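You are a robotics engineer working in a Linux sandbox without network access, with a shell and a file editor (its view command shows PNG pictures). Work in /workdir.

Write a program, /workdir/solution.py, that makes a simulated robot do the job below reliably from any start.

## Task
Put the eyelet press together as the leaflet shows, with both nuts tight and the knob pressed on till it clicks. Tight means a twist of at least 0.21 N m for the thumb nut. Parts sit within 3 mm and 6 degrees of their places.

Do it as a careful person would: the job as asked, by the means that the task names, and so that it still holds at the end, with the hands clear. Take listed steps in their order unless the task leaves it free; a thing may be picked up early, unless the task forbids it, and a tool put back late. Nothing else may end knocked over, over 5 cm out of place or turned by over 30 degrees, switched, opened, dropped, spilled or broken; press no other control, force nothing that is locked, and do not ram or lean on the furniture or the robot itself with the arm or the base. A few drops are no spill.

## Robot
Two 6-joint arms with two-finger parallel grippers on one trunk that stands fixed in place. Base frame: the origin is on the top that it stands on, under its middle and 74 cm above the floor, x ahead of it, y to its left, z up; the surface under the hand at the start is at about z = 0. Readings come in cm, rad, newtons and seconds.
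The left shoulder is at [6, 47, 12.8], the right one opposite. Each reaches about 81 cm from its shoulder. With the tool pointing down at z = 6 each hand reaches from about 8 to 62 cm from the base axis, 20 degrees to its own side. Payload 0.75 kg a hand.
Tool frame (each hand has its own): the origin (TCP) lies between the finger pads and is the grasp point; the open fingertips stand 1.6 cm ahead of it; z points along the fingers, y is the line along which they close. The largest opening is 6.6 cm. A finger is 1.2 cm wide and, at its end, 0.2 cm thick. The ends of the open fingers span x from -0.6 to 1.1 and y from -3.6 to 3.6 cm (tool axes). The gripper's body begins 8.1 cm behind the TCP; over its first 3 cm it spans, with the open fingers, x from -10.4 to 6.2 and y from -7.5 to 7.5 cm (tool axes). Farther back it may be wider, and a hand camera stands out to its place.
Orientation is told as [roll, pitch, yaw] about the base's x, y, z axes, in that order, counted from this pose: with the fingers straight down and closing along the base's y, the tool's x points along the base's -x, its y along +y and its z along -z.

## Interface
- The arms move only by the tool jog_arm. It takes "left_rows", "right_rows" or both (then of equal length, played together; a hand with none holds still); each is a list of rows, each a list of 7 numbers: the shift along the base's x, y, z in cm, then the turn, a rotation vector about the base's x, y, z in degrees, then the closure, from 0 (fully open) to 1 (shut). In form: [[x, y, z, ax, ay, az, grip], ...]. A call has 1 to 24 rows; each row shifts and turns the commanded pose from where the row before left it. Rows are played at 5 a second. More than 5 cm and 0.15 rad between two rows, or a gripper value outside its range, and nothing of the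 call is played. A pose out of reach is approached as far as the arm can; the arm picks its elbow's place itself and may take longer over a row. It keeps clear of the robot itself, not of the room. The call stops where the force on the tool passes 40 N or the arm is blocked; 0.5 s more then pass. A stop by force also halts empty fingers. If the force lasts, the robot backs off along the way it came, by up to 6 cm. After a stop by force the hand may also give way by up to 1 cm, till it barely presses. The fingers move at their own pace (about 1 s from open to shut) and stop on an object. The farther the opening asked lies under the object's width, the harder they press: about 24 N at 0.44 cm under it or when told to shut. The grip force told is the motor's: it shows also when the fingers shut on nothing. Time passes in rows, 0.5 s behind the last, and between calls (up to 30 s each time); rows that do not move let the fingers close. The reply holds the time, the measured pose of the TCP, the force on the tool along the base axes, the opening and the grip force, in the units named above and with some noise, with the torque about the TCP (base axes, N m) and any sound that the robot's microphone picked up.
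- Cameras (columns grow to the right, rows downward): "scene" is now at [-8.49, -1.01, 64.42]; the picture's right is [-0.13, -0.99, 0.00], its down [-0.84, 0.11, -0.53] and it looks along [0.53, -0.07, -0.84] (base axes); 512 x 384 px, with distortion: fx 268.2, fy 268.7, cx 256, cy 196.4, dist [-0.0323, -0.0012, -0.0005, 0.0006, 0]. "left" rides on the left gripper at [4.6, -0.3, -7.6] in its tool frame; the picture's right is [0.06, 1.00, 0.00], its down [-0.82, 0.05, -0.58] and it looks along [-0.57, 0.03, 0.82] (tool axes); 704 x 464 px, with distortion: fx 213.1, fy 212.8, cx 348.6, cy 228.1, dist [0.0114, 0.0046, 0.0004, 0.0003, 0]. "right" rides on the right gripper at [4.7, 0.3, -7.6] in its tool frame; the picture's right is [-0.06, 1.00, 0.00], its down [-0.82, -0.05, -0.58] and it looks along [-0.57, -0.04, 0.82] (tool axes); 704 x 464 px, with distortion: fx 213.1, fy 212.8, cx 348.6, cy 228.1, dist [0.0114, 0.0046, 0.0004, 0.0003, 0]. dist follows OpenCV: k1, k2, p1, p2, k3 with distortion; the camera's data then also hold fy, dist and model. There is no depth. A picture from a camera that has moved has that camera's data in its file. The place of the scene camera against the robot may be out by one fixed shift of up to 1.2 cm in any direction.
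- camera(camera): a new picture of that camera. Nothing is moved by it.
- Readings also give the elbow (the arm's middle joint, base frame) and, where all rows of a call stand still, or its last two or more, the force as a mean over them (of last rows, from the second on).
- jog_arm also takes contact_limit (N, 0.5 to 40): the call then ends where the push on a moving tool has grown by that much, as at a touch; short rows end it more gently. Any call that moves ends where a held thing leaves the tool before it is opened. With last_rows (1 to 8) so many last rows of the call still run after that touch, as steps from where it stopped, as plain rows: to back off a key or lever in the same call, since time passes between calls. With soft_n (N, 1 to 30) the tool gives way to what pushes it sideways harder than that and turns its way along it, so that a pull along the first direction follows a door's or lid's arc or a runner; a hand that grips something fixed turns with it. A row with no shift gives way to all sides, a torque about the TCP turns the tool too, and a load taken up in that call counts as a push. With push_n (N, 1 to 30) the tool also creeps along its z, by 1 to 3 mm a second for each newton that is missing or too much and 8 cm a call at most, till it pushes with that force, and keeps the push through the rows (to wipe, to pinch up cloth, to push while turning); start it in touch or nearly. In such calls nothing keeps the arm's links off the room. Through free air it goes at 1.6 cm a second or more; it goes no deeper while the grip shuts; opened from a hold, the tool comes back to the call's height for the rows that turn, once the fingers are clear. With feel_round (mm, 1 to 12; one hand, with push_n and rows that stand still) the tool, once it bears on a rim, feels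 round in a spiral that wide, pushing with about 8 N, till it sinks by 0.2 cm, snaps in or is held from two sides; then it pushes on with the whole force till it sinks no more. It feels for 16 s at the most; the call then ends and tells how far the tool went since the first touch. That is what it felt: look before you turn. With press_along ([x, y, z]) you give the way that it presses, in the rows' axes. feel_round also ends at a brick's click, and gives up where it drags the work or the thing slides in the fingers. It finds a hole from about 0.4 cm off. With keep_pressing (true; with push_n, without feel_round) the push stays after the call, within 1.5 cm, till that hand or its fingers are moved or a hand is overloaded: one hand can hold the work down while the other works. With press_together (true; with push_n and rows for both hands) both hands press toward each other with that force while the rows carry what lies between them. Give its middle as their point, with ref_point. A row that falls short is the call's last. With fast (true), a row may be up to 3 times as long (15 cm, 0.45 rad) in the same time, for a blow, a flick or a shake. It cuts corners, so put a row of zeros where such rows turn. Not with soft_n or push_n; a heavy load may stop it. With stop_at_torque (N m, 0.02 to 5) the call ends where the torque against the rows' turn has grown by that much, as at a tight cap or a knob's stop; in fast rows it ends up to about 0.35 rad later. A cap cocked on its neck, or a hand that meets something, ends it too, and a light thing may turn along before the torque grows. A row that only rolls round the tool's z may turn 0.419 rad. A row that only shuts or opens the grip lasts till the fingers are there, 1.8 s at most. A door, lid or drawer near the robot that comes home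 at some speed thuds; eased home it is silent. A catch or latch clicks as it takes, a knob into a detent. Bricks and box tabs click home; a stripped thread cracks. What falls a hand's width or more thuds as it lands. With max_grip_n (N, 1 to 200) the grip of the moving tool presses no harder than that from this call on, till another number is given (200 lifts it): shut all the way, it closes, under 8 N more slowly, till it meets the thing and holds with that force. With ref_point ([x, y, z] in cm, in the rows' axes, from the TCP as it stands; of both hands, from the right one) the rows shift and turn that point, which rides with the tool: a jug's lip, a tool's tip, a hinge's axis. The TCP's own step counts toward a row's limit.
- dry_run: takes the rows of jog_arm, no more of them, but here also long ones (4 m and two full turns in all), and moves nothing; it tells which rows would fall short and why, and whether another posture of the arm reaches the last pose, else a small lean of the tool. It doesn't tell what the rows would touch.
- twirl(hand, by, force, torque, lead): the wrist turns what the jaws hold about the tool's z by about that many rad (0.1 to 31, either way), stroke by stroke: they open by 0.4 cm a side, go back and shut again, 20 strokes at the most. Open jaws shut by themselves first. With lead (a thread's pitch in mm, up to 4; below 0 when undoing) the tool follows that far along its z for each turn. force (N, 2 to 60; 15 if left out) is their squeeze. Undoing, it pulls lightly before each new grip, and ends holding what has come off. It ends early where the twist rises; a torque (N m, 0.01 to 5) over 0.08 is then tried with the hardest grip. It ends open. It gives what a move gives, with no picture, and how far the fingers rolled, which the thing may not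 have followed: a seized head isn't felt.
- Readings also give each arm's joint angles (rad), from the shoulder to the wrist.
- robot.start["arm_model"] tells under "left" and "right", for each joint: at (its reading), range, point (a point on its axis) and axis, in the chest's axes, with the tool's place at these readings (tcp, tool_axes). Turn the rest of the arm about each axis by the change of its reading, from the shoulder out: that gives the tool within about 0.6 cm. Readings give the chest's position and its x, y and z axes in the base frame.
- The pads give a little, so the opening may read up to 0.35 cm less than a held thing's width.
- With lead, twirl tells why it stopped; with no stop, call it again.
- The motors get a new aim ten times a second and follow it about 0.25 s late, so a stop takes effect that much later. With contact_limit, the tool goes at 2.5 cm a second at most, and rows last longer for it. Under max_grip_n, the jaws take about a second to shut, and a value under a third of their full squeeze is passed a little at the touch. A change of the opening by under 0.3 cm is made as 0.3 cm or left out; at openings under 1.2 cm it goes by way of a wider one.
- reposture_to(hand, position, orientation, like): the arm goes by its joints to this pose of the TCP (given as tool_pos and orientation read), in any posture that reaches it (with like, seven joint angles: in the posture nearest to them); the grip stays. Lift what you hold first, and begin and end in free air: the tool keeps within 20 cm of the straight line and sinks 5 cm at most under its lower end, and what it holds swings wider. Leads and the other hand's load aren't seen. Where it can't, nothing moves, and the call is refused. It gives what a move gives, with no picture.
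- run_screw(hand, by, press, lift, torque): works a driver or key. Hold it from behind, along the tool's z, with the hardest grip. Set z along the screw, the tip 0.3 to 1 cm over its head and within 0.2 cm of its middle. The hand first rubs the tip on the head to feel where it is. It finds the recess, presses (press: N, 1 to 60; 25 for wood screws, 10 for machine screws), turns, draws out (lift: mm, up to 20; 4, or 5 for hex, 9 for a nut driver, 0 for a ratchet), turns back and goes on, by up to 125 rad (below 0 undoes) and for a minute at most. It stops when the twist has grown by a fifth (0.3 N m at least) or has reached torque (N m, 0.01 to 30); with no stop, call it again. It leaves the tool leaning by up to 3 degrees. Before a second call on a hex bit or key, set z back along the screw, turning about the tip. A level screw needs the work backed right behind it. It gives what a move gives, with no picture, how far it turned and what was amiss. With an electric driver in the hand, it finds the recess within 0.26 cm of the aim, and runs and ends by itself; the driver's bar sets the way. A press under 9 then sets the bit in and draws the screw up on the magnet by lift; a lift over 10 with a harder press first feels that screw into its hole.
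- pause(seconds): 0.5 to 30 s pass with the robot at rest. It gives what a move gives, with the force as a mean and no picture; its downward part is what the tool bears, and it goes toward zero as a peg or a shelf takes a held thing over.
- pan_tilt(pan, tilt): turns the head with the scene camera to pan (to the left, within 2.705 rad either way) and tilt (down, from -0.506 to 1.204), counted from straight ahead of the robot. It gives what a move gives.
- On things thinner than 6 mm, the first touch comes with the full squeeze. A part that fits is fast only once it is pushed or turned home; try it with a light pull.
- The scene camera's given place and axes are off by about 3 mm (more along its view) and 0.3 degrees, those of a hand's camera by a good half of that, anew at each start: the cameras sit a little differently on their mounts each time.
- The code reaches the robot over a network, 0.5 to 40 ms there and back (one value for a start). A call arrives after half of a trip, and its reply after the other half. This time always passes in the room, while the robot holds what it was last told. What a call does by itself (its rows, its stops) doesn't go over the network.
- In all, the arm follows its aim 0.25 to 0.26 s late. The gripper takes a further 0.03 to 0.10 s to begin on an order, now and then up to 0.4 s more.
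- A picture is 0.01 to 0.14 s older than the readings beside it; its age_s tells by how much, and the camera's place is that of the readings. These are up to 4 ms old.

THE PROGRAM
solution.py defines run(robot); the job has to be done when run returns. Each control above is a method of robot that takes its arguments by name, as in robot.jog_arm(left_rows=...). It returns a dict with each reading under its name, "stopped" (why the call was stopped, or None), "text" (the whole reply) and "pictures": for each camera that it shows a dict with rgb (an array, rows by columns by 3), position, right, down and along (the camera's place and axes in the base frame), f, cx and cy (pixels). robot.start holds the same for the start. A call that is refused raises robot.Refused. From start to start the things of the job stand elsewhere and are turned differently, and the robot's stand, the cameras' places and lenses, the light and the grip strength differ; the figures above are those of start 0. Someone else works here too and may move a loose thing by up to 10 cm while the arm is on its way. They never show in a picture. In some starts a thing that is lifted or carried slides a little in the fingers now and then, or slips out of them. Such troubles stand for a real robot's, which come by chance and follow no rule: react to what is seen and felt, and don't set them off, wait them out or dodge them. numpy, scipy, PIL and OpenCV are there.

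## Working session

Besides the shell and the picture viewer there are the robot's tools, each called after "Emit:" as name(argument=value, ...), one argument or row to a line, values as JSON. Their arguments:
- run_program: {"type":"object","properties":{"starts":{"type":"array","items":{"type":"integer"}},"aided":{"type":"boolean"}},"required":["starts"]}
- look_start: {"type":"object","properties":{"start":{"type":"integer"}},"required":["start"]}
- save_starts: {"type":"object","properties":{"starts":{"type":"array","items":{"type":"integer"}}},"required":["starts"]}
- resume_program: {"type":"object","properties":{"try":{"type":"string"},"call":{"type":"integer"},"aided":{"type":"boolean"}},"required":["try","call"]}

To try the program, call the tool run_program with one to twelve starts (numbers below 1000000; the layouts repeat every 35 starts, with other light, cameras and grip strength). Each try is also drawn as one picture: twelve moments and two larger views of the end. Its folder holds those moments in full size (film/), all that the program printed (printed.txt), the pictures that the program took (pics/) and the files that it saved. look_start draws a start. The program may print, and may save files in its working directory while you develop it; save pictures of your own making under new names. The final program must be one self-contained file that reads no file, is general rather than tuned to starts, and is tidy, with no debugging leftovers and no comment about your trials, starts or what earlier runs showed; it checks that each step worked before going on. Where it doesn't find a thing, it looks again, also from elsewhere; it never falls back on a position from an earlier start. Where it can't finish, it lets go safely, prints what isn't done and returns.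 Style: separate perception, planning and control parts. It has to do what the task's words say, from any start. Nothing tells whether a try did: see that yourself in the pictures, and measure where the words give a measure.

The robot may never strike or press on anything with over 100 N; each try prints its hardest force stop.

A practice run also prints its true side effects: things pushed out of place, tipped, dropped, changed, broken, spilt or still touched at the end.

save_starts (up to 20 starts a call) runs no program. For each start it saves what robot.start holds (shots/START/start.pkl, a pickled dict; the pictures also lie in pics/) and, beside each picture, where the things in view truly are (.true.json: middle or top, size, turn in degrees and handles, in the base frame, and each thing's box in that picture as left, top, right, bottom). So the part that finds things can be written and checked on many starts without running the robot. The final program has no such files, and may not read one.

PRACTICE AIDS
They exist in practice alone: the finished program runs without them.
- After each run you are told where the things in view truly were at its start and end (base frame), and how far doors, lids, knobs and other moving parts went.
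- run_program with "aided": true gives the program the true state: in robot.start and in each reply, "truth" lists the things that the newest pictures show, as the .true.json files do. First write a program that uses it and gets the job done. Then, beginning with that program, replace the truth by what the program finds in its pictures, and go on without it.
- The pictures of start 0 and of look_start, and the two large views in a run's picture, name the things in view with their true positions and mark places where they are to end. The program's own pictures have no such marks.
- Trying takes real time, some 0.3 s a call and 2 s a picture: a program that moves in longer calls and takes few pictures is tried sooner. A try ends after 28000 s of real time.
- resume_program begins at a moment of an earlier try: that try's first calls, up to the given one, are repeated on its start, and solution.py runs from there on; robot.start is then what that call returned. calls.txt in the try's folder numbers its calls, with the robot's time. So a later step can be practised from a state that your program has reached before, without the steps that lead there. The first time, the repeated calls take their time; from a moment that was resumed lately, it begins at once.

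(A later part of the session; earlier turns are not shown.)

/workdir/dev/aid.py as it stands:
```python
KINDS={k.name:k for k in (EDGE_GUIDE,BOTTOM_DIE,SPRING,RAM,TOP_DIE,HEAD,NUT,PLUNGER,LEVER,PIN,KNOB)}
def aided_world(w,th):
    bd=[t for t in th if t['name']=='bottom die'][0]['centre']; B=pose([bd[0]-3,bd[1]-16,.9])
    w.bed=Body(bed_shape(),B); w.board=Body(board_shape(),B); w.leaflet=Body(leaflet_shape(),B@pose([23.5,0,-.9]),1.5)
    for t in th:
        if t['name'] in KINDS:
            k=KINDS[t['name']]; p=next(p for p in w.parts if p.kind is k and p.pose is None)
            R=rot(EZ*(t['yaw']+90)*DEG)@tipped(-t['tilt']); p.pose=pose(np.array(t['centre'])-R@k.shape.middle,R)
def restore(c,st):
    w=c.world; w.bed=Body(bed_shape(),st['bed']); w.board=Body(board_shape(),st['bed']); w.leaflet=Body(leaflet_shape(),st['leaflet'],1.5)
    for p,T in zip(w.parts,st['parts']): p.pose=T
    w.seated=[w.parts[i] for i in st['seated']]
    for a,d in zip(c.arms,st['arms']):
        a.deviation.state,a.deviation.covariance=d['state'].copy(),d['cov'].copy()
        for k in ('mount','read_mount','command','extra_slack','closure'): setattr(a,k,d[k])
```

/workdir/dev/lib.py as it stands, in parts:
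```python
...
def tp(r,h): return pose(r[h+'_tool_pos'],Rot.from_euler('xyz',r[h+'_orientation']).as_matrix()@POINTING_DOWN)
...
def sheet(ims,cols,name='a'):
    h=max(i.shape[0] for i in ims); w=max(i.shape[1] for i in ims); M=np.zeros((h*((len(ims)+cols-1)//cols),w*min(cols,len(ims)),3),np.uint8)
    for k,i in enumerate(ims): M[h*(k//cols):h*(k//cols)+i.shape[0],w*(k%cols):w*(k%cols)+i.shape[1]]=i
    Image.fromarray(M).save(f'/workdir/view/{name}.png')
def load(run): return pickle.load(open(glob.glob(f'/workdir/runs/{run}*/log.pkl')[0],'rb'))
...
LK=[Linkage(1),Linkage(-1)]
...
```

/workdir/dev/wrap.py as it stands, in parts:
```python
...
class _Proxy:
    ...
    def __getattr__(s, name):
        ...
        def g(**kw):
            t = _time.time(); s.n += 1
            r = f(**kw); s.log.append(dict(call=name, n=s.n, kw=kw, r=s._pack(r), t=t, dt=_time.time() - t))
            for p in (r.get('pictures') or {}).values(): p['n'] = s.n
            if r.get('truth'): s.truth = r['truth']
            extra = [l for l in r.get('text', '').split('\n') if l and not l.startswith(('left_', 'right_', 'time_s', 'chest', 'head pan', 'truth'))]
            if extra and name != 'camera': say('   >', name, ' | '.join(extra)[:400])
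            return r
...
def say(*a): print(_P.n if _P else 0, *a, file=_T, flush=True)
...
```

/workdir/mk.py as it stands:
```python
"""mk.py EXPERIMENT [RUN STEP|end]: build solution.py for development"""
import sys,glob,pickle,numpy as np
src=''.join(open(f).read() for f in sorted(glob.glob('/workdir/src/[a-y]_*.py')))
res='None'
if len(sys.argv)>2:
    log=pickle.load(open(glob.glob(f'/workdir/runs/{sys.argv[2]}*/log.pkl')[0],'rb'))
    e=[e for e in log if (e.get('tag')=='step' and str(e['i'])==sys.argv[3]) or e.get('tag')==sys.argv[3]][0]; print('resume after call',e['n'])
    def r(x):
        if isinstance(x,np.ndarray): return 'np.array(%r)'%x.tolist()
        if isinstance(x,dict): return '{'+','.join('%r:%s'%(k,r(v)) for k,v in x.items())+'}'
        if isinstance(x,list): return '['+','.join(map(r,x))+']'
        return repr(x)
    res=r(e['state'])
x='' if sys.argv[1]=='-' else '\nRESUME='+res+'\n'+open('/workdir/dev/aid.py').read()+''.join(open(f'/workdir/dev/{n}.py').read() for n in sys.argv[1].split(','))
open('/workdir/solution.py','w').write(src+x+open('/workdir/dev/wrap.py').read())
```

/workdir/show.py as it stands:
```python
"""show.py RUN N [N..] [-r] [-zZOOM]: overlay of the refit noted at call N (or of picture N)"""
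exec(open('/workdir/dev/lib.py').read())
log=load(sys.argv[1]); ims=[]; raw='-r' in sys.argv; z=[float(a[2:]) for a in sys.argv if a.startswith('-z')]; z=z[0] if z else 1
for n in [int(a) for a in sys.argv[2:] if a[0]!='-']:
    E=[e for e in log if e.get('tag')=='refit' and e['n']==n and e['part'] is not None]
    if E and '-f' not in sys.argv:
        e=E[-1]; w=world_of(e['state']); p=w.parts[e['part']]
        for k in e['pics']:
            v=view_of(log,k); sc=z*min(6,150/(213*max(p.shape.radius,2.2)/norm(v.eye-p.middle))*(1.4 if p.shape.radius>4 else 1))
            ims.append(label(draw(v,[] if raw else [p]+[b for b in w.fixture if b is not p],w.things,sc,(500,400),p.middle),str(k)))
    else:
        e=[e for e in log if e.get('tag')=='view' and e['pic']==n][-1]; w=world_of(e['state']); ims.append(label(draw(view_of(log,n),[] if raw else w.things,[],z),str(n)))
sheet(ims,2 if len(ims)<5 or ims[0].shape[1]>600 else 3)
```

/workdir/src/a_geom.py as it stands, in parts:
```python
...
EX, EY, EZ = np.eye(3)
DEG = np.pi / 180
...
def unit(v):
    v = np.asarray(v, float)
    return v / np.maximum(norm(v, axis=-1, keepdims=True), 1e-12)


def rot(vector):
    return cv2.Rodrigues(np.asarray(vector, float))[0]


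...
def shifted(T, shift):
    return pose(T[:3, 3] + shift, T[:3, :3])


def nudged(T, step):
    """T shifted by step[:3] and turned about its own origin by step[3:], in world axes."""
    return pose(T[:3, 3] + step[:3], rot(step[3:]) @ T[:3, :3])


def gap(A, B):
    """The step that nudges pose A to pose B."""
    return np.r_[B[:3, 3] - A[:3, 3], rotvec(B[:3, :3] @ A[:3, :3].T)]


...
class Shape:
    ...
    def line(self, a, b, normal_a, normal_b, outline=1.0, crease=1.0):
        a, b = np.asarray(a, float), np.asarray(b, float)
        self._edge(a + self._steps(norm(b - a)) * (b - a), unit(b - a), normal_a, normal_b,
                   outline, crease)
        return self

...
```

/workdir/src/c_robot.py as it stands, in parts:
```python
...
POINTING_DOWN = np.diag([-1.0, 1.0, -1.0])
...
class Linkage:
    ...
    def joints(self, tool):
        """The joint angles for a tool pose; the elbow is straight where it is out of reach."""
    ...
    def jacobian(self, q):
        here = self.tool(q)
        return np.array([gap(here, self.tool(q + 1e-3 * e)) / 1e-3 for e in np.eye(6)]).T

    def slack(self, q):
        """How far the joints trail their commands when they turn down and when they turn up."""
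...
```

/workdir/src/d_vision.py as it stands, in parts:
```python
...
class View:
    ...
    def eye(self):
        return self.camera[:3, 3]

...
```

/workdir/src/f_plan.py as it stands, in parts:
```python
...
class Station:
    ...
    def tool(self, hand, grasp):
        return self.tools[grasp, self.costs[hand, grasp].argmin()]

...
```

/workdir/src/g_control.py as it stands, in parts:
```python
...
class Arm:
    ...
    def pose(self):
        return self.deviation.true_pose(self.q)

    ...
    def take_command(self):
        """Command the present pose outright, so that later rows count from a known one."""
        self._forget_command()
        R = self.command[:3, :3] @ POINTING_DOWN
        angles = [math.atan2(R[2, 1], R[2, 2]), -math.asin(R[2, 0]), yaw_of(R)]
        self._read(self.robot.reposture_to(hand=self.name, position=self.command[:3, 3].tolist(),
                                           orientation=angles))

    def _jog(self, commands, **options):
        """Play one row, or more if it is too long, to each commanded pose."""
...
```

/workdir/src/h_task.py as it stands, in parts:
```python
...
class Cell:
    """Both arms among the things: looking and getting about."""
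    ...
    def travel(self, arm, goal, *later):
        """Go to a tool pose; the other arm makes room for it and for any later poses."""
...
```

```bash
cd /workdir && sed -i "s/'head pan', 'truth'))\]/'head pan', 'truth', 'left joints allow', 'right joints allow'))]/" dev/wrap.py; grep -v "joints allow" runs/018_start0/trace.txt | sed -n '33,42p'; cat > dev/t18.py <<'EOF'
exec(open('/workdir/dev/lib.py').read())
np.set_printoptions(precision=1,floatmode='fixed',sign=' ')
log=load(sys.argv[1]); h=sys.argv[2]; L=LK[h=='right']; a,b=map(int,sys.argv[3:5]); C=tp(log[0]['r'],h); q=L.joints(C)
f=lambda v:' '.join('%5.1f'%x for x in v)
for e in log:
    if e['call']=='jog_arm' and h+'_rows' in e['kw']:
        C0=C
        for r in e['kw'][h+'_rows']: C=nudged(C,np.r_[r[:3],np.array(r[3:6])*DEG])
        T=tp(e['r'],h); q1=L.joints(T); s=L.slack(q1)
        if a<=e['n']<=b: print(e['n'],'cmd',f(gap(C0,C)[:3]*10),'| got',f(gap(L.tool(q),T)[:3]*10),'| dcmd',f((L.joints(C)-L.joints(C0))[:5]*1e3),'| dq',f((q1-q)[:5]*1e3),'| lag',f((L.joints(C)-q1-s.mean(0))[:5]*1e3),*(['| play',f((s[1]-s[0])[:5]*500)] if e['n']==a else []))
        q=q1
        if e['n']==b: print(e['r'][h+'_tool_pos'],e['r'][h+'_orientation'],e['r'][h+'_joint angles'])
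EOF
python3 dev/t18.py 018 left 18 45; python3 show.py 018 33 42
```

```text
42       register [ -0.0   0.1   0.2 mm  0.0  0.0 -0.0] 0.90 332
42      refit edge guide [ -0.2  -0.0   0.1 mm  0.1  0.8  0.0] 0.90 at [ 37.7   0.1  36.8 mm  0.6  0.7 -0.1] [41, 42]
45     feed 1.48 left 1.35 moved [  1.7  -0.9  -1.4 mm -0.5 -0.1 -0.1] 3 calls
45 !! MISHAP the edge guide stuck 1.3 cm short
45 Traceback (most recent call last):
  File "solution.py", line 1624, in run
    try: _run(_P)
         ~~~~^^^^
  File "solution.py", line 1546, in run
    for st in LEAFLET[len(c.world.seated):7]: A.do(st)
18 cmd   1.7   1.2 -24.4 | got   0.8   1.2 -22.8 | dcmd   7.9  72.8  45.1   6.2 -102.7 | dq   9.5  57.7  48.9  -0.5 -103.1 | lag   1.7   4.0  10.3   5.8  -2.4 | play   5.9   5.0   7.7   1.5   2.0
19 cmd  -2.1  -1.1 -22.2 | got  -0.1  -0.1 -21.9 | dcmd -11.2  67.7  42.8   0.6 -110.3 | dq  -0.8  66.0  42.7   2.6 -110.5 | lag  -8.7   5.9   9.7   3.7  -2.2
20 cmd  -0.5   0.6  -0.3 | got  -0.1   0.1  -0.5 | dcmd  -0.8  -1.9   3.0   0.0  -1.1 | dq  -0.2   2.7   0.1  -0.0  -0.7 | lag  -9.3   1.3  12.6   3.8  -2.5
21 cmd  -0.6   0.7   1.1 | got  -0.9   1.3  -0.6 | dcmd  -0.6  -7.3   0.9  -0.2   6.4 | dq  -0.5  -1.7   4.0  -0.1   0.7 | lag  -9.4  -4.3   9.4   3.6   3.2
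22 cmd   3.2  -5.3   2.6 | got   0.3  -0.6  -0.3 | dcmd   0.5  15.0 -23.3  -0.3   8.3 | dq  -0.2  10.5  -7.0  -0.2   5.5 | lag  -8.7   0.4  -7.0   3.6   5.9
23 cmd   2.1   0.7   1.1 | got  -0.4   0.4   0.3 | dcmd  11.7  -2.0  -3.2  -0.1   4.9 | dq  -0.8   0.7  -1.8  -0.1   6.1 | lag   3.8  -2.3  -8.4   3.6   4.8
24 cmd   0.6  -0.6   0.4 | got   0.4  -1.3   1.2 | dcmd   1.2   2.0  -3.4  -0.0   1.4 | dq  -1.8  -0.6  -4.9  -0.1   3.5 | lag   6.9   0.3  -6.9   3.7   2.7
25 cmd   0.0   0.0   0.0 | got   0.1   0.1   0.3 | dcmd   0.0   0.0   0.0   0.0   0.0 | dq  -0.3   1.9  -2.8   1.2   4.9 | lag   7.2  -1.6  -4.0   2.5  -2.2
26 cmd   0.1  -0.4   4.4 | got   0.1   0.6   2.1 | dcmd  -0.5 -12.2  -9.2  -0.6  21.4 | dq   3.3  -0.9  -8.3  -1.8  19.2 | lag   3.4 -12.8  -4.9   3.7  -0.0
27 cmd  -0.4   0.6   3.0 | got  -0.4   0.7   3.3 | dcmd  -0.1 -11.9  -3.6  -0.4  15.5 | dq  -2.1 -15.2  -2.2   2.1  15.5 | lag   5.4  -9.6  -6.2   1.2  -0.0
28 cmd  -3.2   5.2  -3.0 | got  -0.6   0.6   1.4 | dcmd  -0.0 -14.3  23.7   0.3  -9.4 | dq  -1.2 -17.0   7.1   0.1  -2.1 | lag   6.6  -7.0  10.5   1.3  -7.3
29 cmd   2.2  -3.9  28.4 | got   0.1   1.1  22.7 | dcmd  -0.7 -66.7 -66.8  -3.2 126.2 | dq   1.5 -67.1 -43.8  -0.3 112.9 | lag   4.4  -6.9 -11.9  -1.7   6.0
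30 cmd 117.3 -353.0  17.5 | got 123.5 -357.2  20.4 | dcmd -151.8 1198.5 -1676.9  -5.7 471.8 | dq -143.0 1197.4 -1703.3  -6.3 483.7 | lag  -4.4  11.3  16.1  -1.2  -5.8
34 cmd   0.0  -3.1  -4.1 | got  -0.2   0.8 -10.7 | dcmd  -5.4  20.5 -23.9   9.2   7.7 | dq  -2.1  21.2  -3.1   6.5   2.2 | lag  -7.6  10.7  -4.8   1.4  -0.4
35 cmd  -0.9  -0.3   0.7 | got  -1.0  -1.0   0.6 | dcmd  -1.7  -0.4  -1.5   0.0   1.9 | dq  -3.2   2.6  -6.8   2.1   4.3 | lag  -6.2   7.7   0.5  -0.8  -2.9
36 cmd   4.9   4.7  -0.9 | got  -0.5  -0.0  -3.7 | dcmd  11.6 -12.4  25.9  -0.1 -13.9 | dq  -0.9   0.6  11.3   0.1 -12.0 | lag   6.2  -5.2  15.1  -0.9  -4.8
37 cmd   1.7  -2.0   4.2 | got  -0.3   1.0   2.0 | dcmd   1.4  11.6 -35.5  -0.1  23.8 | dq   0.1  -0.8  -5.2   0.4  11.3 | lag   7.6   7.1 -15.3  -1.3   7.7
38 cmd   1.0  -0.7  -1.9 | got   1.1  -2.4   2.5 | dcmd   1.2   6.3  -5.3  -0.0  -1.1 | dq   0.3   7.1 -21.6  -0.4   9.0 | lag   8.4   6.5   1.0  -1.0  -2.4
39 cmd  -0.8   3.4   1.6 | got  -0.3   2.2  -5.5 | dcmd   1.0 -18.9  29.2   0.0 -10.4 | dq   0.6  -1.3  20.9   1.3 -12.5 | lag   8.9 -11.1   9.3  -2.3  -0.3
40 cmd   0.8  -2.1  -2.3 | got   0.2  -0.0   1.1 | dcmd  -0.2  12.3 -14.9  -0.0   2.6 | dq   0.0   1.8  -6.9   0.9   6.9 | lag   8.7  -0.6   1.3  -3.2  -4.7
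43 cmd  -0.9   1.0  -3.6 | got   1.4  -1.1  -1.5 | dcmd  -0.8  -5.5  22.3   0.0 -16.8 | dq   1.4   0.5   4.0   0.5 -12.5 | lag   6.6  -6.6  19.7  -3.7  -8.9
44 cmd   0.5  -1.1  -5.4 | got  -0.0  -0.0  -0.1 | dcmd   0.0   8.2   3.0   0.0 -11.1 | dq   0.0   0.0   0.2   0.0  -0.3 | lag   6.6   1.6  22.4  -3.6 -19.8
45 cmd   0.0  -0.1  -3.0 | got  -0.0   0.0  -0.0 | dcmd   0.0   1.8   6.8   0.0  -8.6 | dq   0.6  -3.8   7.0  -1.7  -6.9 | lag   6.0   7.1  22.2  -1.9 -21.5
[27.93, -3.51, 6.7] [0.025, 0.031, -1.632] [1.175, 0.792, 0.0, 0.878, -0.037, 1.491, -0.454]
```

View /workdir/view/a.png

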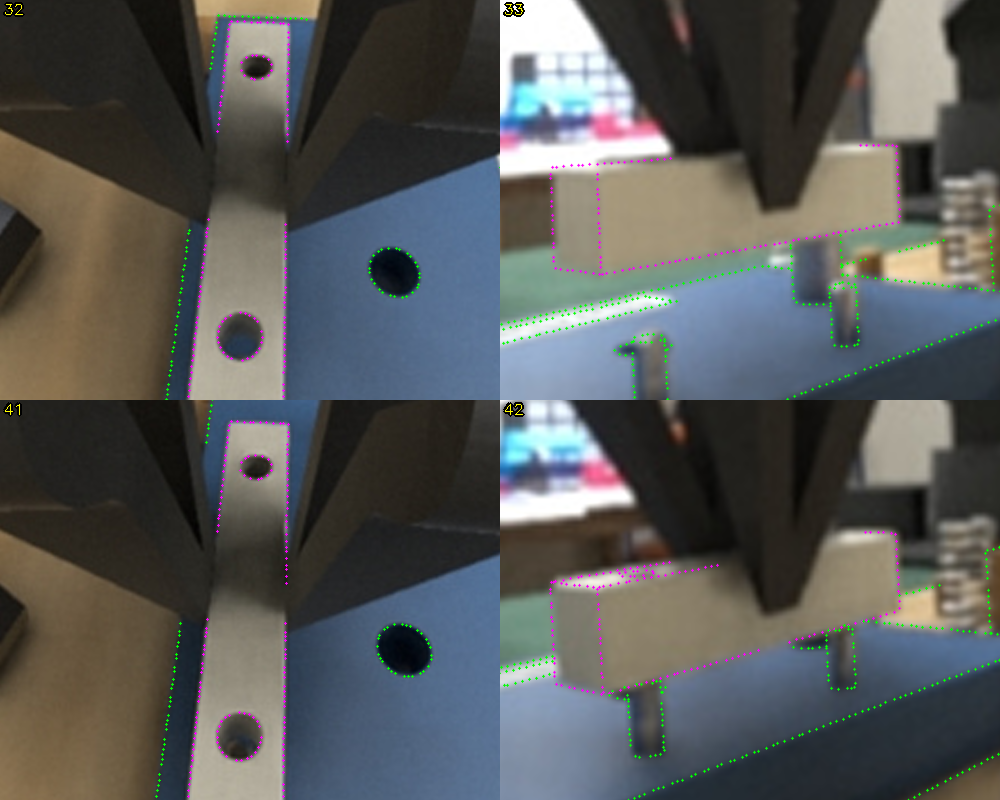

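```bash
cd /workdir && cat > dev/x10.py <<'EOF'
def run(robot):
    c=Cell(robot); aided_world(c.world,robot.start['truth']); a=c.arms[0]; a.take_command()
    c.travel(a,pose([28,-3,9],rot(-EZ*90*DEG)@POINTING_DOWN)); r=unit((a.pose[:3,3]-a.linkage.shoulder)*[1,1,0])
    def j(d): a._jog([shifted(a.command,d)])
    for d in (-EZ,EZ,r,-r):
        say('dir',d)
        for i in range(12): j(.12*d)
    say('big')
    for d in (EZ,-EZ,-EZ,EZ,r,r,-r,-r):
        j(.6*d); j(0*d)
EOF
python3 mk.py x10
```

```text
(no output)
```

Emit:
run_program(
  starts=[0],
  aided=true,
)

```text
start 0: the program ran to its end; ended at 51 s after 66 calls; force stops 0; side effects: none; picture: runs/019_start0/film.png
truly, at the start (base frame, cm): bottom die middle [27.0, 13.0, 5.2], turned -90.0 degrees; edge guide middle [15.3, 32.3, 1.8], turned -54.0 degrees; return spring middle [21.7, 14.9, 3.2], turned 108.0 degrees; return spring middle [8.5, 18.6, 2.3], turned 45.0 degrees; ram bar middle [41.3, 28.5, 1.7], turned -64.0 degrees; top die middle [30.9, 33.9, 3.2], turned 144.0 degrees; press head middle [27.9, -40.6, 4.0], turned 79.0 degrees; plunger middle [29.8, 28.9, 3.4], turned 144.0 degrees; cam lever middle [36.1, -3.3, 5.5], turned 162.0 degrees; pivot pin middle [28.6, -29.0, 3.1], turned -92.0 degrees; thumb nut middle [15.4, -26.5, 1.7], turned 1.0 degrees; thumb nut middle [7.7, -24.0, 0.8], turned -30.0 degrees; lever knob middle [7.1, -31.8, 1.8], turned 28.0 degrees; packing card middle [52.5, 74.8, 6.4], turned 0.0 degrees; roll of pouch cloth middle [50.4, -75.0, 4.2], turned -180.0 degrees; packing card middle [52.5, 78.4, 6.4], turned 0.0 degrees
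truly, at the end (base frame, cm): bottom die middle [27.0, 13.0, 5.2], turned -90.0 degrees; edge guide middle [15.3, 32.3, 1.8], turned -54.0 degrees; return spring middle [21.7, 14.9, 3.2], turned 108.0 degrees; return spring middle [8.5, 18.6, 2.3], turned 45.0 degrees; ram bar middle [41.3, 28.5, 1.7], turned -64.0 degrees; top die middle [30.9, 33.9, 3.2], turned 144.0 degrees; press head middle [27.9, -40.6, 4.0], turned 79.0 degrees; plunger middle [29.8, 28.9, 3.4], turned 144.0 degrees; cam lever middle [36.1, -3.3, 5.5], turned 162.0 degrees; pivot pin middle [28.6, -29.0, 3.1], turned -92.0 degrees; thumb nut middle [15.4, -26.5, 1.7], turned 1.0 degrees; thumb nut middle [7.7, -24.0, 0.8], turned -30.0 degrees; lever knob middle [7.1, -31.8, 1.8], turned 28.0 degrees; press bed middle [24.0, -3.0, 8.3], turned -90.0 degrees; press kit board middle [29.0, -3.0, 2.5], turned -90.0 degrees; press leaflet middle [57.7, -7.1, 13.3], turned -92.0 degrees
```

```bash
cd /workdir && python3 dev/t18.py 019 left 2 70 | cut -c1-165
```

```text
2 cmd -118.7 -503.0 -169.1 | got -116.6 -497.7 -183.4 | dcmd -1164.2 792.8 -629.2  -0.7 -195.5 | dq -1156.6 802.3 -598.6  -1.5 -211.1 | lag  -7.6  13.2 -21.0   0.7  
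3 cmd   0.0   0.0  -1.2 | got   0.3  -0.7  -0.6 | dcmd   0.0   0.3   3.4  -0.0  -3.7 | dq  -0.6   0.1   1.8   1.5  -5.8 | lag  -7.1  13.4 -19.4  -0.8  17.7
4 cmd   0.0   0.0  -1.2 | got  -0.1   0.0  -0.1 | dcmd   0.0   0.3   3.4  -0.0  -3.7 | dq  -0.2  -0.2   0.6  -0.0  -0.5 | lag  -6.9  13.9 -16.6  -0.8  14.4
5 cmd   0.0   0.0  -1.2 | got  -0.3  -0.6  -0.1 | dcmd   0.0   0.4   3.3  -0.0  -3.7 | dq  -1.0  -0.0   0.4   0.1  -2.6 | lag  -5.9  14.3 -13.7  -0.9  13.3
6 cmd   0.0   0.0  -1.2 | got  -0.1   0.0  -0.1 | dcmd   0.0   0.4   3.3  -0.0  -3.7 | dq  -0.2  -0.2   0.6  -0.0  -0.5 | lag  -5.7  14.9 -11.0  -0.9  10.1
7 cmd   0.0   0.0  -1.2 | got  -0.1  -0.1  -0.1 | dcmd   0.0   0.4   3.3  -0.0  -3.7 | dq  -0.2   0.3  -0.2  -0.0  -0.1 | lag  -5.5  15.0  -7.5  -0.9   6.5
8 cmd   0.0   0.0  -1.2 | got   0.6  -1.0  -0.4 | dcmd   0.0   0.4   3.2  -0.0  -3.7 | dq   0.6  -1.2   3.5  -1.0  -9.5 | lag  -6.1  16.6  -7.8   0.1  12.4
9 cmd   0.0   0.0  -1.2 | got  -0.1  -0.0  -0.2 | dcmd   0.0   0.4   3.2  -0.0  -3.6 | dq  -0.5   1.7  -2.4   0.8   2.5 | lag  -5.7  15.4  -2.2  -0.7   6.2
10 cmd   0.0   0.0  -1.2 | got  -0.2  -0.0  -1.4 | dcmd   0.0   0.5   3.2  -0.0  -3.6 | dq  -0.6   2.1   0.9   0.8  -1.2 | lag  -5.0  13.8   0.0  -1.5   3.7
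11 cmd   0.0   0.0  -1.2 | got   0.3  -0.6  -1.0 | dcmd   0.0   0.5   3.1  -0.0  -3.6 | dq  -0.0  -0.6   4.4   0.2  -8.3 | lag  -5.0  14.9  -1.3  -1.7   8.4
12 cmd   0.0   0.0  -1.2 | got  -0.1  -0.1  -0.2 | dcmd   0.0   0.5   3.1  -0.0  -3.6 | dq  -0.2   0.4   0.0   0.0  -0.4 | lag  -4.8  15.1   1.8  -1.7   5.2
13 cmd   0.0   0.0  -1.2 | got   0.0  -0.5  -2.2 | dcmd   0.0   0.5   3.1  -0.0  -3.6 | dq  -0.1   1.6   4.5  -0.8  -7.9 | lag  -4.7  14.0   0.3  -0.9   9.5
14 cmd   0.0   0.0  -1.2 | got   0.1  -0.3  -0.3 | dcmd   0.0   0.5   3.0  -0.0  -3.6 | dq   0.1   0.8  -0.5  -0.4  -1.3 | lag  -4.8  13.8   3.8  -0.5   7.2
15 cmd   0.0   0.0   1.2 | got  -0.1   0.1  -0.2 | dcmd   0.0  -0.5  -3.0   0.0   3.6 | dq  -0.1  -0.5   1.6   0.0  -1.1 | lag  -4.7  13.8  -0.8  -0.5  11.9
16 cmd   0.0   0.0   1.2 | got  -0.4   1.3   0.0 | dcmd   0.0  -0.5  -3.1   0.0   3.6 | dq  -0.1   0.4  -0.8   1.0   7.6 | lag  -4.6  12.8  -3.1  -1.5   7.9
17 cmd   0.0   0.0   1.2 | got  -0.6   0.7  -0.1 | dcmd   0.0  -0.5  -3.1   0.0   3.6 | dq  -0.6   1.0  -1.5   0.2   5.9 | lag  -4.1  11.3  -4.7  -1.8   5.6
18 cmd   0.0   0.0   1.2 | got  -0.2   0.3  -0.0 | dcmd   0.0  -0.5  -3.1   0.0   3.6 | dq  -0.1   0.4  -0.8  -0.1   2.6 | lag  -4.0  10.3  -7.1  -1.7   6.6
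19 cmd   0.0   0.0   1.2 | got  -0.3   1.0   0.4 | dcmd   0.0  -0.5  -3.2   0.0   3.6 | dq   0.5  -1.8   2.0  -0.6   3.4 | lag  -4.4  11.6 -12.2  -1.0   6.8
20 cmd   0.0   0.0   1.2 | got  -0.0  -0.1   0.1 | dcmd   0.0  -0.4  -3.2   0.0   3.6 | dq  -0.1   0.4  -1.0  -0.0   0.7 | lag  -4.4  10.8 -14.3  -1.0   9.8
21 cmd   0.0   0.0   1.2 | got  -0.1   0.2   0.1 | dcmd   0.0  -0.4  -3.2   0.0   3.7 | dq  -0.0  -1.1   1.7  -0.0  -0.6 | lag  -4.3  11.5 -19.3  -1.0  14.1
22 cmd   0.0   0.0   1.2 | got  -0.6   0.9   0.1 | dcmd   0.0  -0.4  -3.3   0.0   3.7 | dq  -0.6   0.9  -1.9   0.6   7.3 | lag  -3.8  10.2 -20.7  -1.7  10.4
23 cmd   0.0   0.0   1.2 | got  -0.1   0.1   0.1 | dcmd   0.0  -0.4  -3.3   0.0   3.7 | dq  -0.1  -0.7   0.9  -0.0  -0.2 | lag  -3.7  10.5 -24.9  -1.7  14.4
24 cmd   0.0   0.0   1.2 | got   0.3  -0.2   1.2 | dcmd   0.0  -0.4  -3.3   0.0   3.7 | dq   0.4   0.9  -5.6   0.0   4.7 | lag  -4.0   9.3 -22.7  -1.7  13.3
25 cmd   0.0   0.0   1.2 | got  -0.2  -0.5   2.0 | dcmd   0.0  -0.3  -3.4   0.0   3.7 | dq  -0.7   0.9  -8.3  -0.0   7.4 | lag  -3.3   8.1 -17.8  -1.7   9.6
26 cmd   0.0   0.0   1.2 | got   0.1  -0.5   1.1 | dcmd   0.0  -0.3  -3.4   0.0   3.7 | dq  -0.2   2.0  -7.3  -0.0   5.3 | lag  -3.1   5.8 -13.9  -1.6   8.1
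27 cmd   0.5  -1.1   0.0 | got   0.6  -1.0   3.2 | dcmd   0.0   6.2 -11.3   0.0   5.1 | dq   0.5  -4.1  -3.2  -0.5  -1.2 | lag  -3.6  16.1 -21.9  -1.1  14.3
28 cmd   0.5  -1.1   0.0 | got   0.6  -1.7   1.6 | dcmd   0.0   6.3 -11.4   0.0   5.2 | dq   0.1   6.6 -17.4  -0.8   9.0 | lag  -3.6  15.9 -15.9  -0.3  10.5
29 cmd   0.5  -1.1   0.0 | got   0.4  -1.2  -0.0 | dcmd   0.0   6.4 -11.6  -0.0   5.3 | dq  -0.2   6.5 -11.8  -0.0   5.4 | lag  -3.4  15.9 -15.7  -0.3  10.4
30 cmd   0.5  -1.1   0.0 | got   0.3  -0.9   0.2 | dcmd   0.0   6.5 -11.8  -0.0   5.4 | dq  -0.2   4.8  -9.6  -0.0   4.7 | lag  -3.2  17.5 -18.0  -0.3  11.1
31 cmd   0.5  -1.1   0.0 | got   0.5  -0.8  -0.1 | dcmd   0.0   6.6 -12.0  -0.0   5.5 | dq  -0.0   6.9 -12.3   0.8   7.3 | lag  -3.2  17.3 -17.7  -1.1   9.3
32 cmd   0.5  -1.1   0.0 | got   0.5  -1.4   0.8 | dcmd   0.0   6.7 -12.3  -0.0   5.6 | dq   0.1   5.8 -13.3  -0.8   5.7 | lag  -3.2  18.2 -16.7  -0.3   9.2
33 cmd   0.5  -1.1   0.0 | got   0.1  -0.9  -0.7 | dcmd   0.0   6.8 -12.5  -0.0   5.7 | dq  -0.5   4.9  -6.7  -0.0   1.8 | lag  -2.7  20.2 -22.5  -0.3  13.1
34 cmd   0.5  -1.1   0.0 | got   0.9  -1.9  -0.1 | dcmd   0.0   6.9 -12.8  -0.0   5.9 | dq   0.1  11.7 -21.2   0.0   9.6 | lag  -2.8  15.5 -14.1  -0.3   9.4
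35 cmd   0.5  -1.1   0.0 | got   0.9  -1.4  -0.0 | dcmd   0.0   7.1 -13.0  -0.0   6.0 | dq   0.5   9.4 -17.4   0.0   8.0 | lag  -3.3  13.3  -9.7  -0.3   7.4
36 cmd   0.5  -1.1   0.0 | got   0.3  -0.8  -0.7 | dcmd   0.0   7.2 -13.3  -0.0   6.1 | dq  -0.1   5.1  -7.1  -0.0   2.0 | lag  -3.2  15.5 -16.0  -0.3  11.5
37 cmd   0.5  -1.1   0.0 | got   0.1  -0.8   0.4 | dcmd   0.0   7.4 -13.7  -0.0   6.3 | dq  -0.4   4.5  -9.7  -0.0   5.2 | lag  -2.8  18.4 -20.0  -0.3  12.6
38 cmd   0.5  -1.1   0.0 | got   0.4  -0.8  -0.4 | dcmd   0.0   7.5 -14.0  -0.0   6.5 | dq  -0.2   7.6 -12.8   0.8   7.0 | lag  -2.6  18.4 -21.2  -1.1  12.1
39 cmd  -0.5   1.1   0.0 | got   0.2  -0.5   0.0 | dcmd  -0.0  -7.5  14.0   0.0  -6.5 | dq  -0.6  -1.5   2.8   1.5  -5.3 | lag  -2.0  12.4 -10.1  -2.7  10.9
40 cmd  -0.5   1.1   0.0 | got  -0.1   0.1  -1.2 | dcmd  -0.0  -7.4  13.7   0.0  -6.3 | dq   0.3   2.5  -0.7  -1.0   0.8 | lag  -2.3   2.5   4.3  -1.7   3.7
41 cmd  -0.5   1.1   0.0 | got  -0.8   1.8  -5.7 | dcmd  -0.0  -7.2  13.3   0.0  -6.1 | dq   0.3  -1.1  21.1  -0.8 -12.0 | lag  -2.6  -3.6  -3.5  -0.9   9.6
42 cmd  -0.5   1.1   0.0 | got  -0.3   0.8  -1.5 | dcmd  -0.0  -7.1  13.0   0.0  -6.0 | dq  -0.4  -1.4   7.6   1.2  -3.5 | lag  -2.2  -9.3   1.9  -2.1   7.1
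43 cmd  -0.5   1.1   0.0 | got  -0.6   1.3  -2.0 | dcmd  -0.0  -6.9  12.8   0.0  -5.9 | dq   0.0  -2.5  11.4  -0.2  -4.4 | lag  -2.3 -13.8   3.3  -1.9   5.6
44 cmd  -0.5   1.1   0.0 | got  -1.0   1.7  -0.4 | dcmd  -0.0  -6.8  12.5   0.0  -5.7 | dq  -0.4 -10.8  21.4  -0.0 -10.6 | lag  -1.8  -9.9  -5.6  -1.9  10.5
45 cmd  -0.5   1.1   0.0 | got  -0.2   0.2   0.1 | dcmd  -0.0  -6.7  12.3   0.0  -5.6 | dq  -0.2  -1.5   2.4  -0.0  -0.9 | lag  -1.7 -15.1   4.3  -1.9   5.8
46 cmd  -0.5   1.1   0.0 | got  -0.4   1.3   0.1 | dcmd  -0.0  -6.6  12.0   0.0  -5.5 | dq   0.3  -7.4  13.3   0.0  -6.0 | lag  -2.0 -14.4   3.0  -1.9   6.3
47 cmd  -0.5   1.1   0.0 | got  -0.6   1.0  -0.2 | dcmd  -0.0  -6.5  11.8   0.0  -5.4 | dq  -0.3  -6.1  11.9  -0.0  -5.9 | lag  -1.7 -14.8   2.9  -1.9   6.8
48 cmd  -0.5   1.1   0.0 | got  -0.4   1.1   0.2 | dcmd  -0.0  -6.4  11.6   0.0  -5.3 | dq   0.1  -6.2  10.8   0.0  -4.6 | lag  -1.8 -15.0   3.7  -1.9   6.2
49 cmd  -0.5   1.1   0.0 | got  -0.6   1.2   0.5 | dcmd  -0.0  -6.3  11.4  -0.0  -5.2 | dq  -0.1  -7.2  11.6  -0.0  -4.4 | lag  -1.7 -14.2   3.5  -1.9   5.4
50 cmd  -0.5   1.1   0.0 | got  -0.6   1.6   0.2 | dcmd  -0.0  -6.2  11.3  -0.0  -5.1 | dq   0.2  -8.8  15.5   0.0  -6.7 | lag  -1.9 -11.7  -0.7  -1.9   7.1
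51 cmd   0.0   0.0   6.0 | got  -1.0   2.3   1.1 | dcmd   0.0  -1.3 -17.7   0.0  19.0 | dq   0.2  -1.9   0.0  -0.5  13.0 | lag  -2.1 -11.1 -18.4  -1.3  13.0
52 cmd   0.0   0.0   0.0 | got  -0.0  -0.1   0.3 | dcmd   0.0   0.0   0.0   0.0   0.0 | dq  -0.1   0.3  -1.6  -0.0   1.3 | lag  -2.0 -11.4 -16.8  -1.3  11.7
53 cmd   0.0   0.0  -6.0 | got   0.9  -2.4   0.3 | dcmd   0.0   1.3  17.7  -0.0 -19.0 | dq  -0.4   1.5  -4.0   0.5  -8.7 | lag  -1.6 -11.6   4.8  -1.8   1.5
54 cmd   0.0   0.0   0.0 | got   0.0  -0.1   0.1 | dcmd   0.0   0.0   0.0   0.0   0.0 | dq  -0.1   0.4  -1.1  -0.0   0.7 | lag  -1.5 -12.0   5.9  -1.8   0.8
55 cmd   0.0   0.0  -6.0 | got   0.8  -1.4  -2.0 | dcmd   0.0   1.8  16.7  -0.0 -18.5 | dq   0.6  -2.8  11.6  -0.8 -20.5 | lag  -2.1  -7.4  11.0  -1.0   2.8
56 cmd   0.0   0.0   0.0 | got  -0.0   0.0   0.0 | dcmd   0.0   0.0   0.0   0.0   0.0 | dq   0.0   0.0   0.0   0.0   0.0 | lag  -2.1  -7.4  11.0  -1.0   2.8
57 cmd   0.0   0.0   6.0 | got  -0.9   2.1   0.0 | dcmd   0.0  -1.8 -16.7   0.0  18.5 | dq  -0.3   0.3  -0.4   0.8  11.8 | lag  -1.9  -9.5  -5.4  -1.9   9.6
58 cmd   0.0   0.0   0.0 | got  -0.1  -0.0   0.1 | dcmd   0.0   0.0   0.0   0.0   0.0 | dq  -0.2  -0.2   0.1  -0.0   0.1 | lag  -1.7  -9.3  -5.5  -1.8   9.4
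59 cmd   2.4  -5.5   0.0 | got   1.7  -4.8  10.8 | dcmd   0.1  31.9 -58.2  -0.0  26.4 | dq  -0.4  10.0 -54.6  -0.8  33.0 | lag  -1.3  12.7  -9.0  -1.0   2.9
60 cmd   0.0   0.0   0.0 | got   0.1  -0.3   0.3 | dcmd   0.0   0.0   0.0   0.0   0.0 | dq  -0.1   1.6  -4.0  -0.0   2.4 | lag  -1.2  11.1  -5.0  -1.0   0.5
61 cmd   2.4  -5.5   0.0 | got   2.1  -4.5   0.1 | dcmd   0.1  34.6 -64.0  -0.0  29.3 | dq   0.2  27.8 -51.8   0.0  24.0 | lag  -1.4  18.2 -17.2  -1.0   5.8
62 cmd   0.0   0.0   0.0 | got   0.1  -0.1   0.2 | dcmd   0.0   0.0   0.0   0.0   0.0 | dq   0.1   0.7  -2.0   0.0   1.3 | lag  -1.5  17.5 -15.1  -1.0   4.5
63 cmd  -2.4   5.5   0.0 | got  -1.1   2.3  -8.8 | dcmd  -0.1 -34.6  64.0   0.0 -29.3 | dq   0.0   0.2  29.1  -0.5 -18.1 | lag  -1.6 -17.4  19.7  -0.5  -6.7
64 cmd   0.0   0.0   0.0 | got  -0.2   0.7  -1.9 | dcmd   0.0   0.0   0.0   0.0   0.0 | dq  -0.1  -1.4   8.9   0.8  -5.7 | lag  -1.5 -16.1  10.8  -1.4  -1.0
65 cmd  -2.4   5.5   0.0 | got  -2.4   5.2   0.4 | dcmd  -0.1 -31.9  58.2   0.0 -26.4 | dq  -0.2 -30.6  55.3  -0.0 -24.7 | lag  -1.3 -17.6  13.7  -1.3  -2.6
66 cmd   0.0   0.0   0.0 | got  -0.1   0.2  -0.3 | dcmd   0.0   0.0   0.0   0.0   0.0 | dq  -0.0  -1.0   2.9  -0.0  -1.9 | lag  -1.3 -16.6  10.8  -1.3  -0.8
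```

```bash
cd /workdir && cat > dev/t19.py <<'EOF'
exec(open('/workdir/dev/lib.py').read())
log=load(sys.argv[1]); h=sys.argv[2]; L=LK[h=='right']; C=tp(log[0]['r'],h); R=[]
for e in log:
    if e['call']=='jog_arm' and h+'_rows' in e['kw']:
        for r in e['kw'][h+'_rows']: C=nudged(C,np.r_[r[:3],np.array(r[3:6])*DEG])
        T=tp(e['r'],h); q=L.joints(T); J=L.jacobian(q); tau=-J.T@np.r_[np.array(e['r'][h+'_ft_force'])/100,e['r'][h+'_moment']]
        R.append(np.r_[(L.joints(C)-q-L.slack(q).mean(0))*1e3,tau,q*1e3])
R=np.array(R); im=np.full((900,1000,3),255,np.uint8)
for k,j in enumerate((0,1,2,4)):
    y0=112+k*225; kk=np.polyfit(np.diff(R[:,6+j]),np.diff(R[:,j]),1)[0]; print(j,kk); kk=(12.5,12.5,12.5,0,100)[j] if len(sys.argv)>3 else kk; cv2.line(im,(0,y0),(1000,y0),(180,180,180))
    for v,c in ((R[:,j],(255,0,0)),(R[:,6+j]*kk,(0,0,255)),(np.diff(R[:,12+j],prepend=R[0,12+j]).clip(-25,25),(0,160,0))):
        P=np.c_[10+np.arange(len(R))*980/len(R),y0-v*4.4].astype(np.int32); cv2.polylines(im,[P],False,c,1,cv2.LINE_AA)
        for p in P: cv2.circle(im,tuple(p),2,c,-1)
sheet([im],1)
EOF
python3 dev/t19.py 019 left
```

```text
0 -0.019743494019375942
1 -3.6936444213735373
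2 4.834224682382648
4 -0.33593567064376284
```

View /workdir/view/a.png

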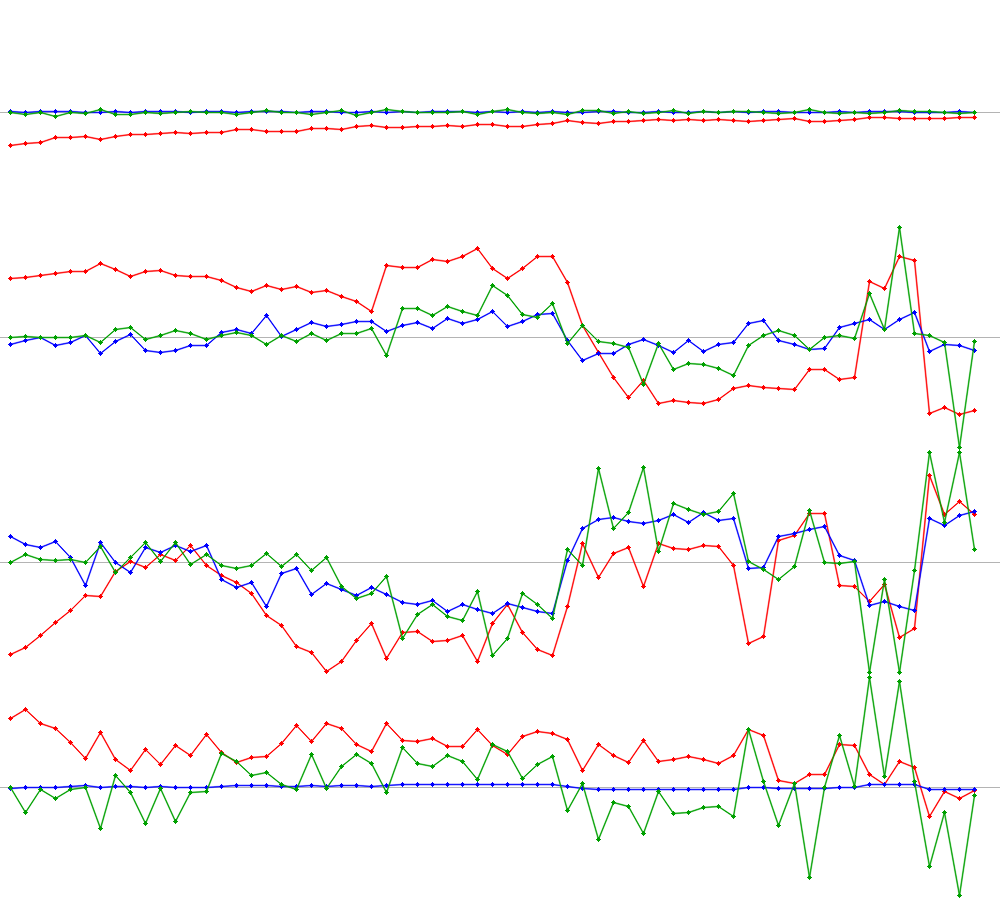

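```bash
cd /workdir && cat >> dev/t19.py <<'EOF'
f=lambda v,p='%5.1f':' '.join(p%x for x in v)
E=[e for e in log if e['call']=='jog_arm' and h+'_rows' in e['kw']]
for i in list(range(0,28))+list(range(48,len(E))): print(E[i]['n'],f(R[i,[1,2,4]]),'|',f(R[i,[7,8,10]],'%5.2f'),'|',f(np.array(E[i]['r'][h+'_joint angles'])[[1,3,5]]*1e3,'%4.0f'),E[i]['r'][h+'_tool_pos'][2],E[i]['r']['time_s'])
EOF
python3 dev/t19.py 019 left; cat dev/x5.py
```

```text
0 -0.019743494019375942
1 -3.6936444213735373
2 4.834224682382648
4 -0.33593567064376284
2  13.2 -21.0  15.5 |  0.45  1.19  0.95 |  744  920 1491 8.13 4.8
3  13.4 -19.4  17.7 |  0.19  0.80  0.68 |  744  922 1485 8.07 5.5
4  13.9 -16.6  14.4 |  0.05  0.68  0.62 |  744  922 1485 8.06 6.2
5  14.3 -13.7  13.3 |  0.51  0.95  0.64 |  744  923 1482 8.05 7.0
6  14.9 -11.0  10.1 |  0.37  0.20 -0.01 |  744  923 1482 8.04 7.7
7  15.0  -7.5   6.5 | -0.08 -1.11 -1.09 |  744  923 1482 8.03 8.4
8  16.6  -7.8  12.4 |  0.99  0.91  0.35 |  744  923 1473 7.99 9.1
9  15.4  -2.2   6.2 |  0.30 -0.02 -0.20 |  744  923 1473 7.97 9.9
10  13.8   0.0   3.7 | -0.14 -0.51 -0.45 |  747  925 1473 7.83 10.6
11  14.9  -1.3   8.4 |  0.83  0.70  0.21 |  747  927 1468 7.73 11.3
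12  15.1   1.8   5.2 |  0.93  0.44 -0.09 |  747  927 1466 7.71 12.0
13  14.0   0.3   9.5 |  0.81  0.79  0.31 |  747  934 1457 7.49 12.8
14  13.8   3.8   7.2 |  0.51  0.49  0.19 |  747  934 1456 7.46 13.5
15  13.8  -0.8  11.9 |  0.51  0.79  0.53 |  747  935 1456 7.44 14.2
16  12.8  -3.1   7.9 | -0.28 -0.83 -0.66 |  747  935 1461 7.44 14.9
17  11.3  -4.7   5.6 | -0.43 -1.18 -0.90 |  747  934 1466 7.43 15.7
18  10.3  -7.1   6.6 | -0.20 -0.95 -0.81 |  749  934 1470 7.43 16.4
19  11.6 -12.2   6.8 | -1.30 -2.08 -1.32 |  749  932 1475 7.47 17.1
20  10.8 -14.3   9.8 | -0.03 -0.55 -0.52 |  749  932 1475 7.48 17.8
21  11.5 -19.3  14.1 | -0.46 -0.32 -0.04 |  749  932 1477 7.49 18.6
22  10.2 -20.7  10.4 | -0.88 -1.52 -0.99 |  749  932 1482 7.5 19.3
23  10.5 -24.9  14.4 | -0.64 -0.99 -0.59 |  749  930 1484 7.51 20.0
24   9.3 -22.7  13.3 | -0.76 -1.29 -0.82 |  749  927 1485 7.63 20.7
25   8.1 -17.8   9.6 | -0.98 -1.56 -1.00 |  749  920 1492 7.83 21.5
26   5.8 -13.9   8.1 | -0.92 -1.18 -0.67 |  749  916 1496 7.94 22.2
27  16.1 -21.9  14.3 | -0.36 -1.52 -1.29 |  749  906 1501 8.26 22.9
28  15.9 -15.9  10.5 | -0.69 -1.90 -1.52 |  754  890 1508 8.42 23.6
29  15.9 -15.7  10.4 | -0.86 -2.00 -1.54 |  759  880 1513 8.42 24.4
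50 -11.7  -0.7   7.1 |  0.37  2.03  1.82 |  770  897 1501 7.37 39.6
51 -11.1 -18.4  13.0 | -0.81 -0.32  0.14 |  768  897 1515 7.48 40.3
52 -11.4 -16.8  11.7 | -1.02 -0.25  0.33 |  768  895 1515 7.51 41.0
53 -11.6   4.8   1.5 |  0.22  1.20  1.05 |  768  895 1503 7.54 41.8
54 -12.0   5.9   0.8 |  0.46  1.33  1.06 |  766  897 1503 7.55 42.5
55  -7.4  11.0   2.8 |  0.76  1.52  1.08 |  766  902 1487 7.35 43.2
56  -7.4  11.0   2.8 |  0.68  1.66  1.26 |  766  902 1487 7.35 43.9
57  -9.5  -5.4   9.6 | -0.56  0.31  0.64 |  766  902 1497 7.35 44.7
58  -9.3  -5.5   9.4 | -0.86  0.09  0.58 |  766  902 1497 7.36 45.4
59  12.7  -9.0   2.9 | -1.06 -2.03 -1.52 |  777  846 1532 8.44 46.1
60  11.1  -5.0   0.5 | -0.44 -1.84 -1.65 |  778  843 1534 8.47 46.8
61  18.2 -17.2   5.8 | -1.07 -2.09 -1.63 |  806  791 1559 8.48 47.6
62  17.5 -15.1   4.5 | -1.52 -2.26 -1.54 |  808  789 1560 8.5 48.3
63 -17.4  19.7  -6.7 |  0.90  2.05  1.64 |  806  820 1539 7.62 49.0
64 -16.1  10.8  -1.0 |  0.48  1.72  1.51 |  806  827 1536 7.43 49.7
65 -17.6  13.7  -2.6 |  0.55  2.19  1.91 |  777  881 1511 7.47 50.5
66 -16.6  10.8  -0.8 |  0.81  2.36  1.92 |  775  883 1510 7.44 51.2
def main(x):
    np.set_printoptions(suppress=True,linewidth=250,precision=1)
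    L='left'
    def path(qs):
        out=[]
        for q in qs:
            T=fk(L,q); A=x.cmd[L]
            out.append([float(v) for v in [*(T-A)[:3,3],*np.degrees(Rot.from_matrix(T[:3,:3]@A[:3,:3].T).as_rotvec()),0]]); x.cmd[L]=T
        x.r=x.robot.jog_arm(left_rows=out); x.rec('move',L)
    x.go(L,[24,12,24],[0,-10,-60]); x.go(L,[27,4,19],[0,-10,-60]); G=x.cmd[L].copy()
    q=ik(L,G); q0=q.copy(); e5=np.eye(6)[5]
    for a in (-.02,.012,-.006,0): x.to(L,fk(L,q+a*np.array([1,2,-2,1,1,1])),n=1,hold=1)
    for mode in (0,1):
      for j,st,n in ((3,.0015,10),(4,.0015,10),(1,.002,10)):
        T0=tp(x.r,L); out=[]
        for i,d in enumerate([1]*n+[-1]*n):
            q[j]+=d*st
            path([q+e5*0.006*(-1)**i] if mode==0 else [q+e5*0.05,q])
            out.append(np.r_[rz(q[0]).T@(tp(x.r,L)-T0)[:3,3]*10,((jq(x.r,L)-q0)*1e3).round()])
        print(mode,j); print(np.array(out).T[:3]); print(np.array(out).T[3:8].astype(int))
```

```bash
cd /workdir && cat >> dev/lib.py <<'EOF'
def best_q(r,h):
    L=LK[h=='right']; T=tp(r,h); q=np.delete(r[h+'_joint angles'],2); J=L.jacobian(q); W=np.r_[np.full(3,1/.007),np.full(9,1/.0006)]
    A=np.vstack([J,np.eye(6)])*W[:,None]; b=np.r_[gap(L.tool(q),T),np.zeros(6)]*W; d=np.linalg.lstsq(A,b,rcond=None)[0]; best_q.res=b-A@d; return q+d
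def plot(series,name='a',H=220,Wd=1000,sc=None):
    im=np.full((H*len(series),Wd,3),255,np.uint8)
    for k,S in enumerate(series):
        lo,hi=min(np.min(s) for s in S),max(np.max(s) for s in S); cv2.putText(im,'%.1f .. %.1f'%(lo,hi),(3,k*H+14),0,.45,(0,0,0)); cv2.line(im,(0,k*H),(Wd,k*H),(0,0,0)); Y=lambda v:k*H+H-8-(v-lo)/(hi-lo+1e-9)*(H-16)
        if lo<0<hi: cv2.line(im,(0,int(Y(0))),(Wd,int(Y(0))),(190,190,190))
        for v,c in zip(S,((255,0,0),(0,0,255),(0,160,0),(200,0,200),(0,180,180))):
            P=np.c_[10+np.arange(len(v))*(Wd-20)/len(v),Y(np.array(v))].astype(np.int32); cv2.polylines(im,[P],False,c,1,cv2.LINE_AA)
            for p in P: cv2.circle(im,tuple(p),2,c,-1)
    sheet([im],1,name)
def motion(run,h):
    log=load(run); C=tp(log[0]['r'],h); out=[]
    for e in log:
        if e['call']=='jog_arm' and h+'_rows' in e['kw']:
            Cs=[]
            for r in e['kw'][h+'_rows']: C=nudged(C,np.r_[r[:3],np.array(r[3:6])*DEG]); Cs.append(C)
            out.append((Cs,best_q(e['r'],h),best_q.res,e))
    return out
EOF
cat > dev/t20.py <<'EOF'
exec(open('/workdir/dev/lib.py').read())
M=motion('019','left'); L=LK[0]; Q=np.array([m[1] for m in M])*1e3; C=np.array([L.joints(m[0][-1]) for m in M])*1e3; S=np.array([L.slack(m[1]).mean(0) for m in M])*1e3; print(np.array([m[2] for m in M]).mean(0),np.array([m[2] for m in M]).std(0))
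plot([[(C-S-Q)[:,j],np.diff(Q[:,j],prepend=Q[0,j]).clip(-20,20),np.diff(C[:,j],prepend=C[0,j]).clip(-20,20)] for j in (1,2,4)],H=280)
print(np.array([gap(a,b)[:3] for a,b in zip(M[0][0][-6:],M[0][0][-5:])]))
EOF
python3 dev/t20.py
```

```text
[ -717.12 -3617.83  -105.83  3842.44  -830.57  2949.09   759.28  1799.94 -3312.27   808.8  -2315.18  2955.67] [ 55.99 136.9   36.76 102.39  85.42  21.86  16.99  29.19  29.37  41.54 126.81  19.16]
[[-2.94 -3.06 -1.21]
 [-3.09 -2.65 -1.19]
 [-0.83 -0.63 -0.31]
 [-0.07  0.15 -3.44]
 [-0.02  0.04 -2.05]]
```

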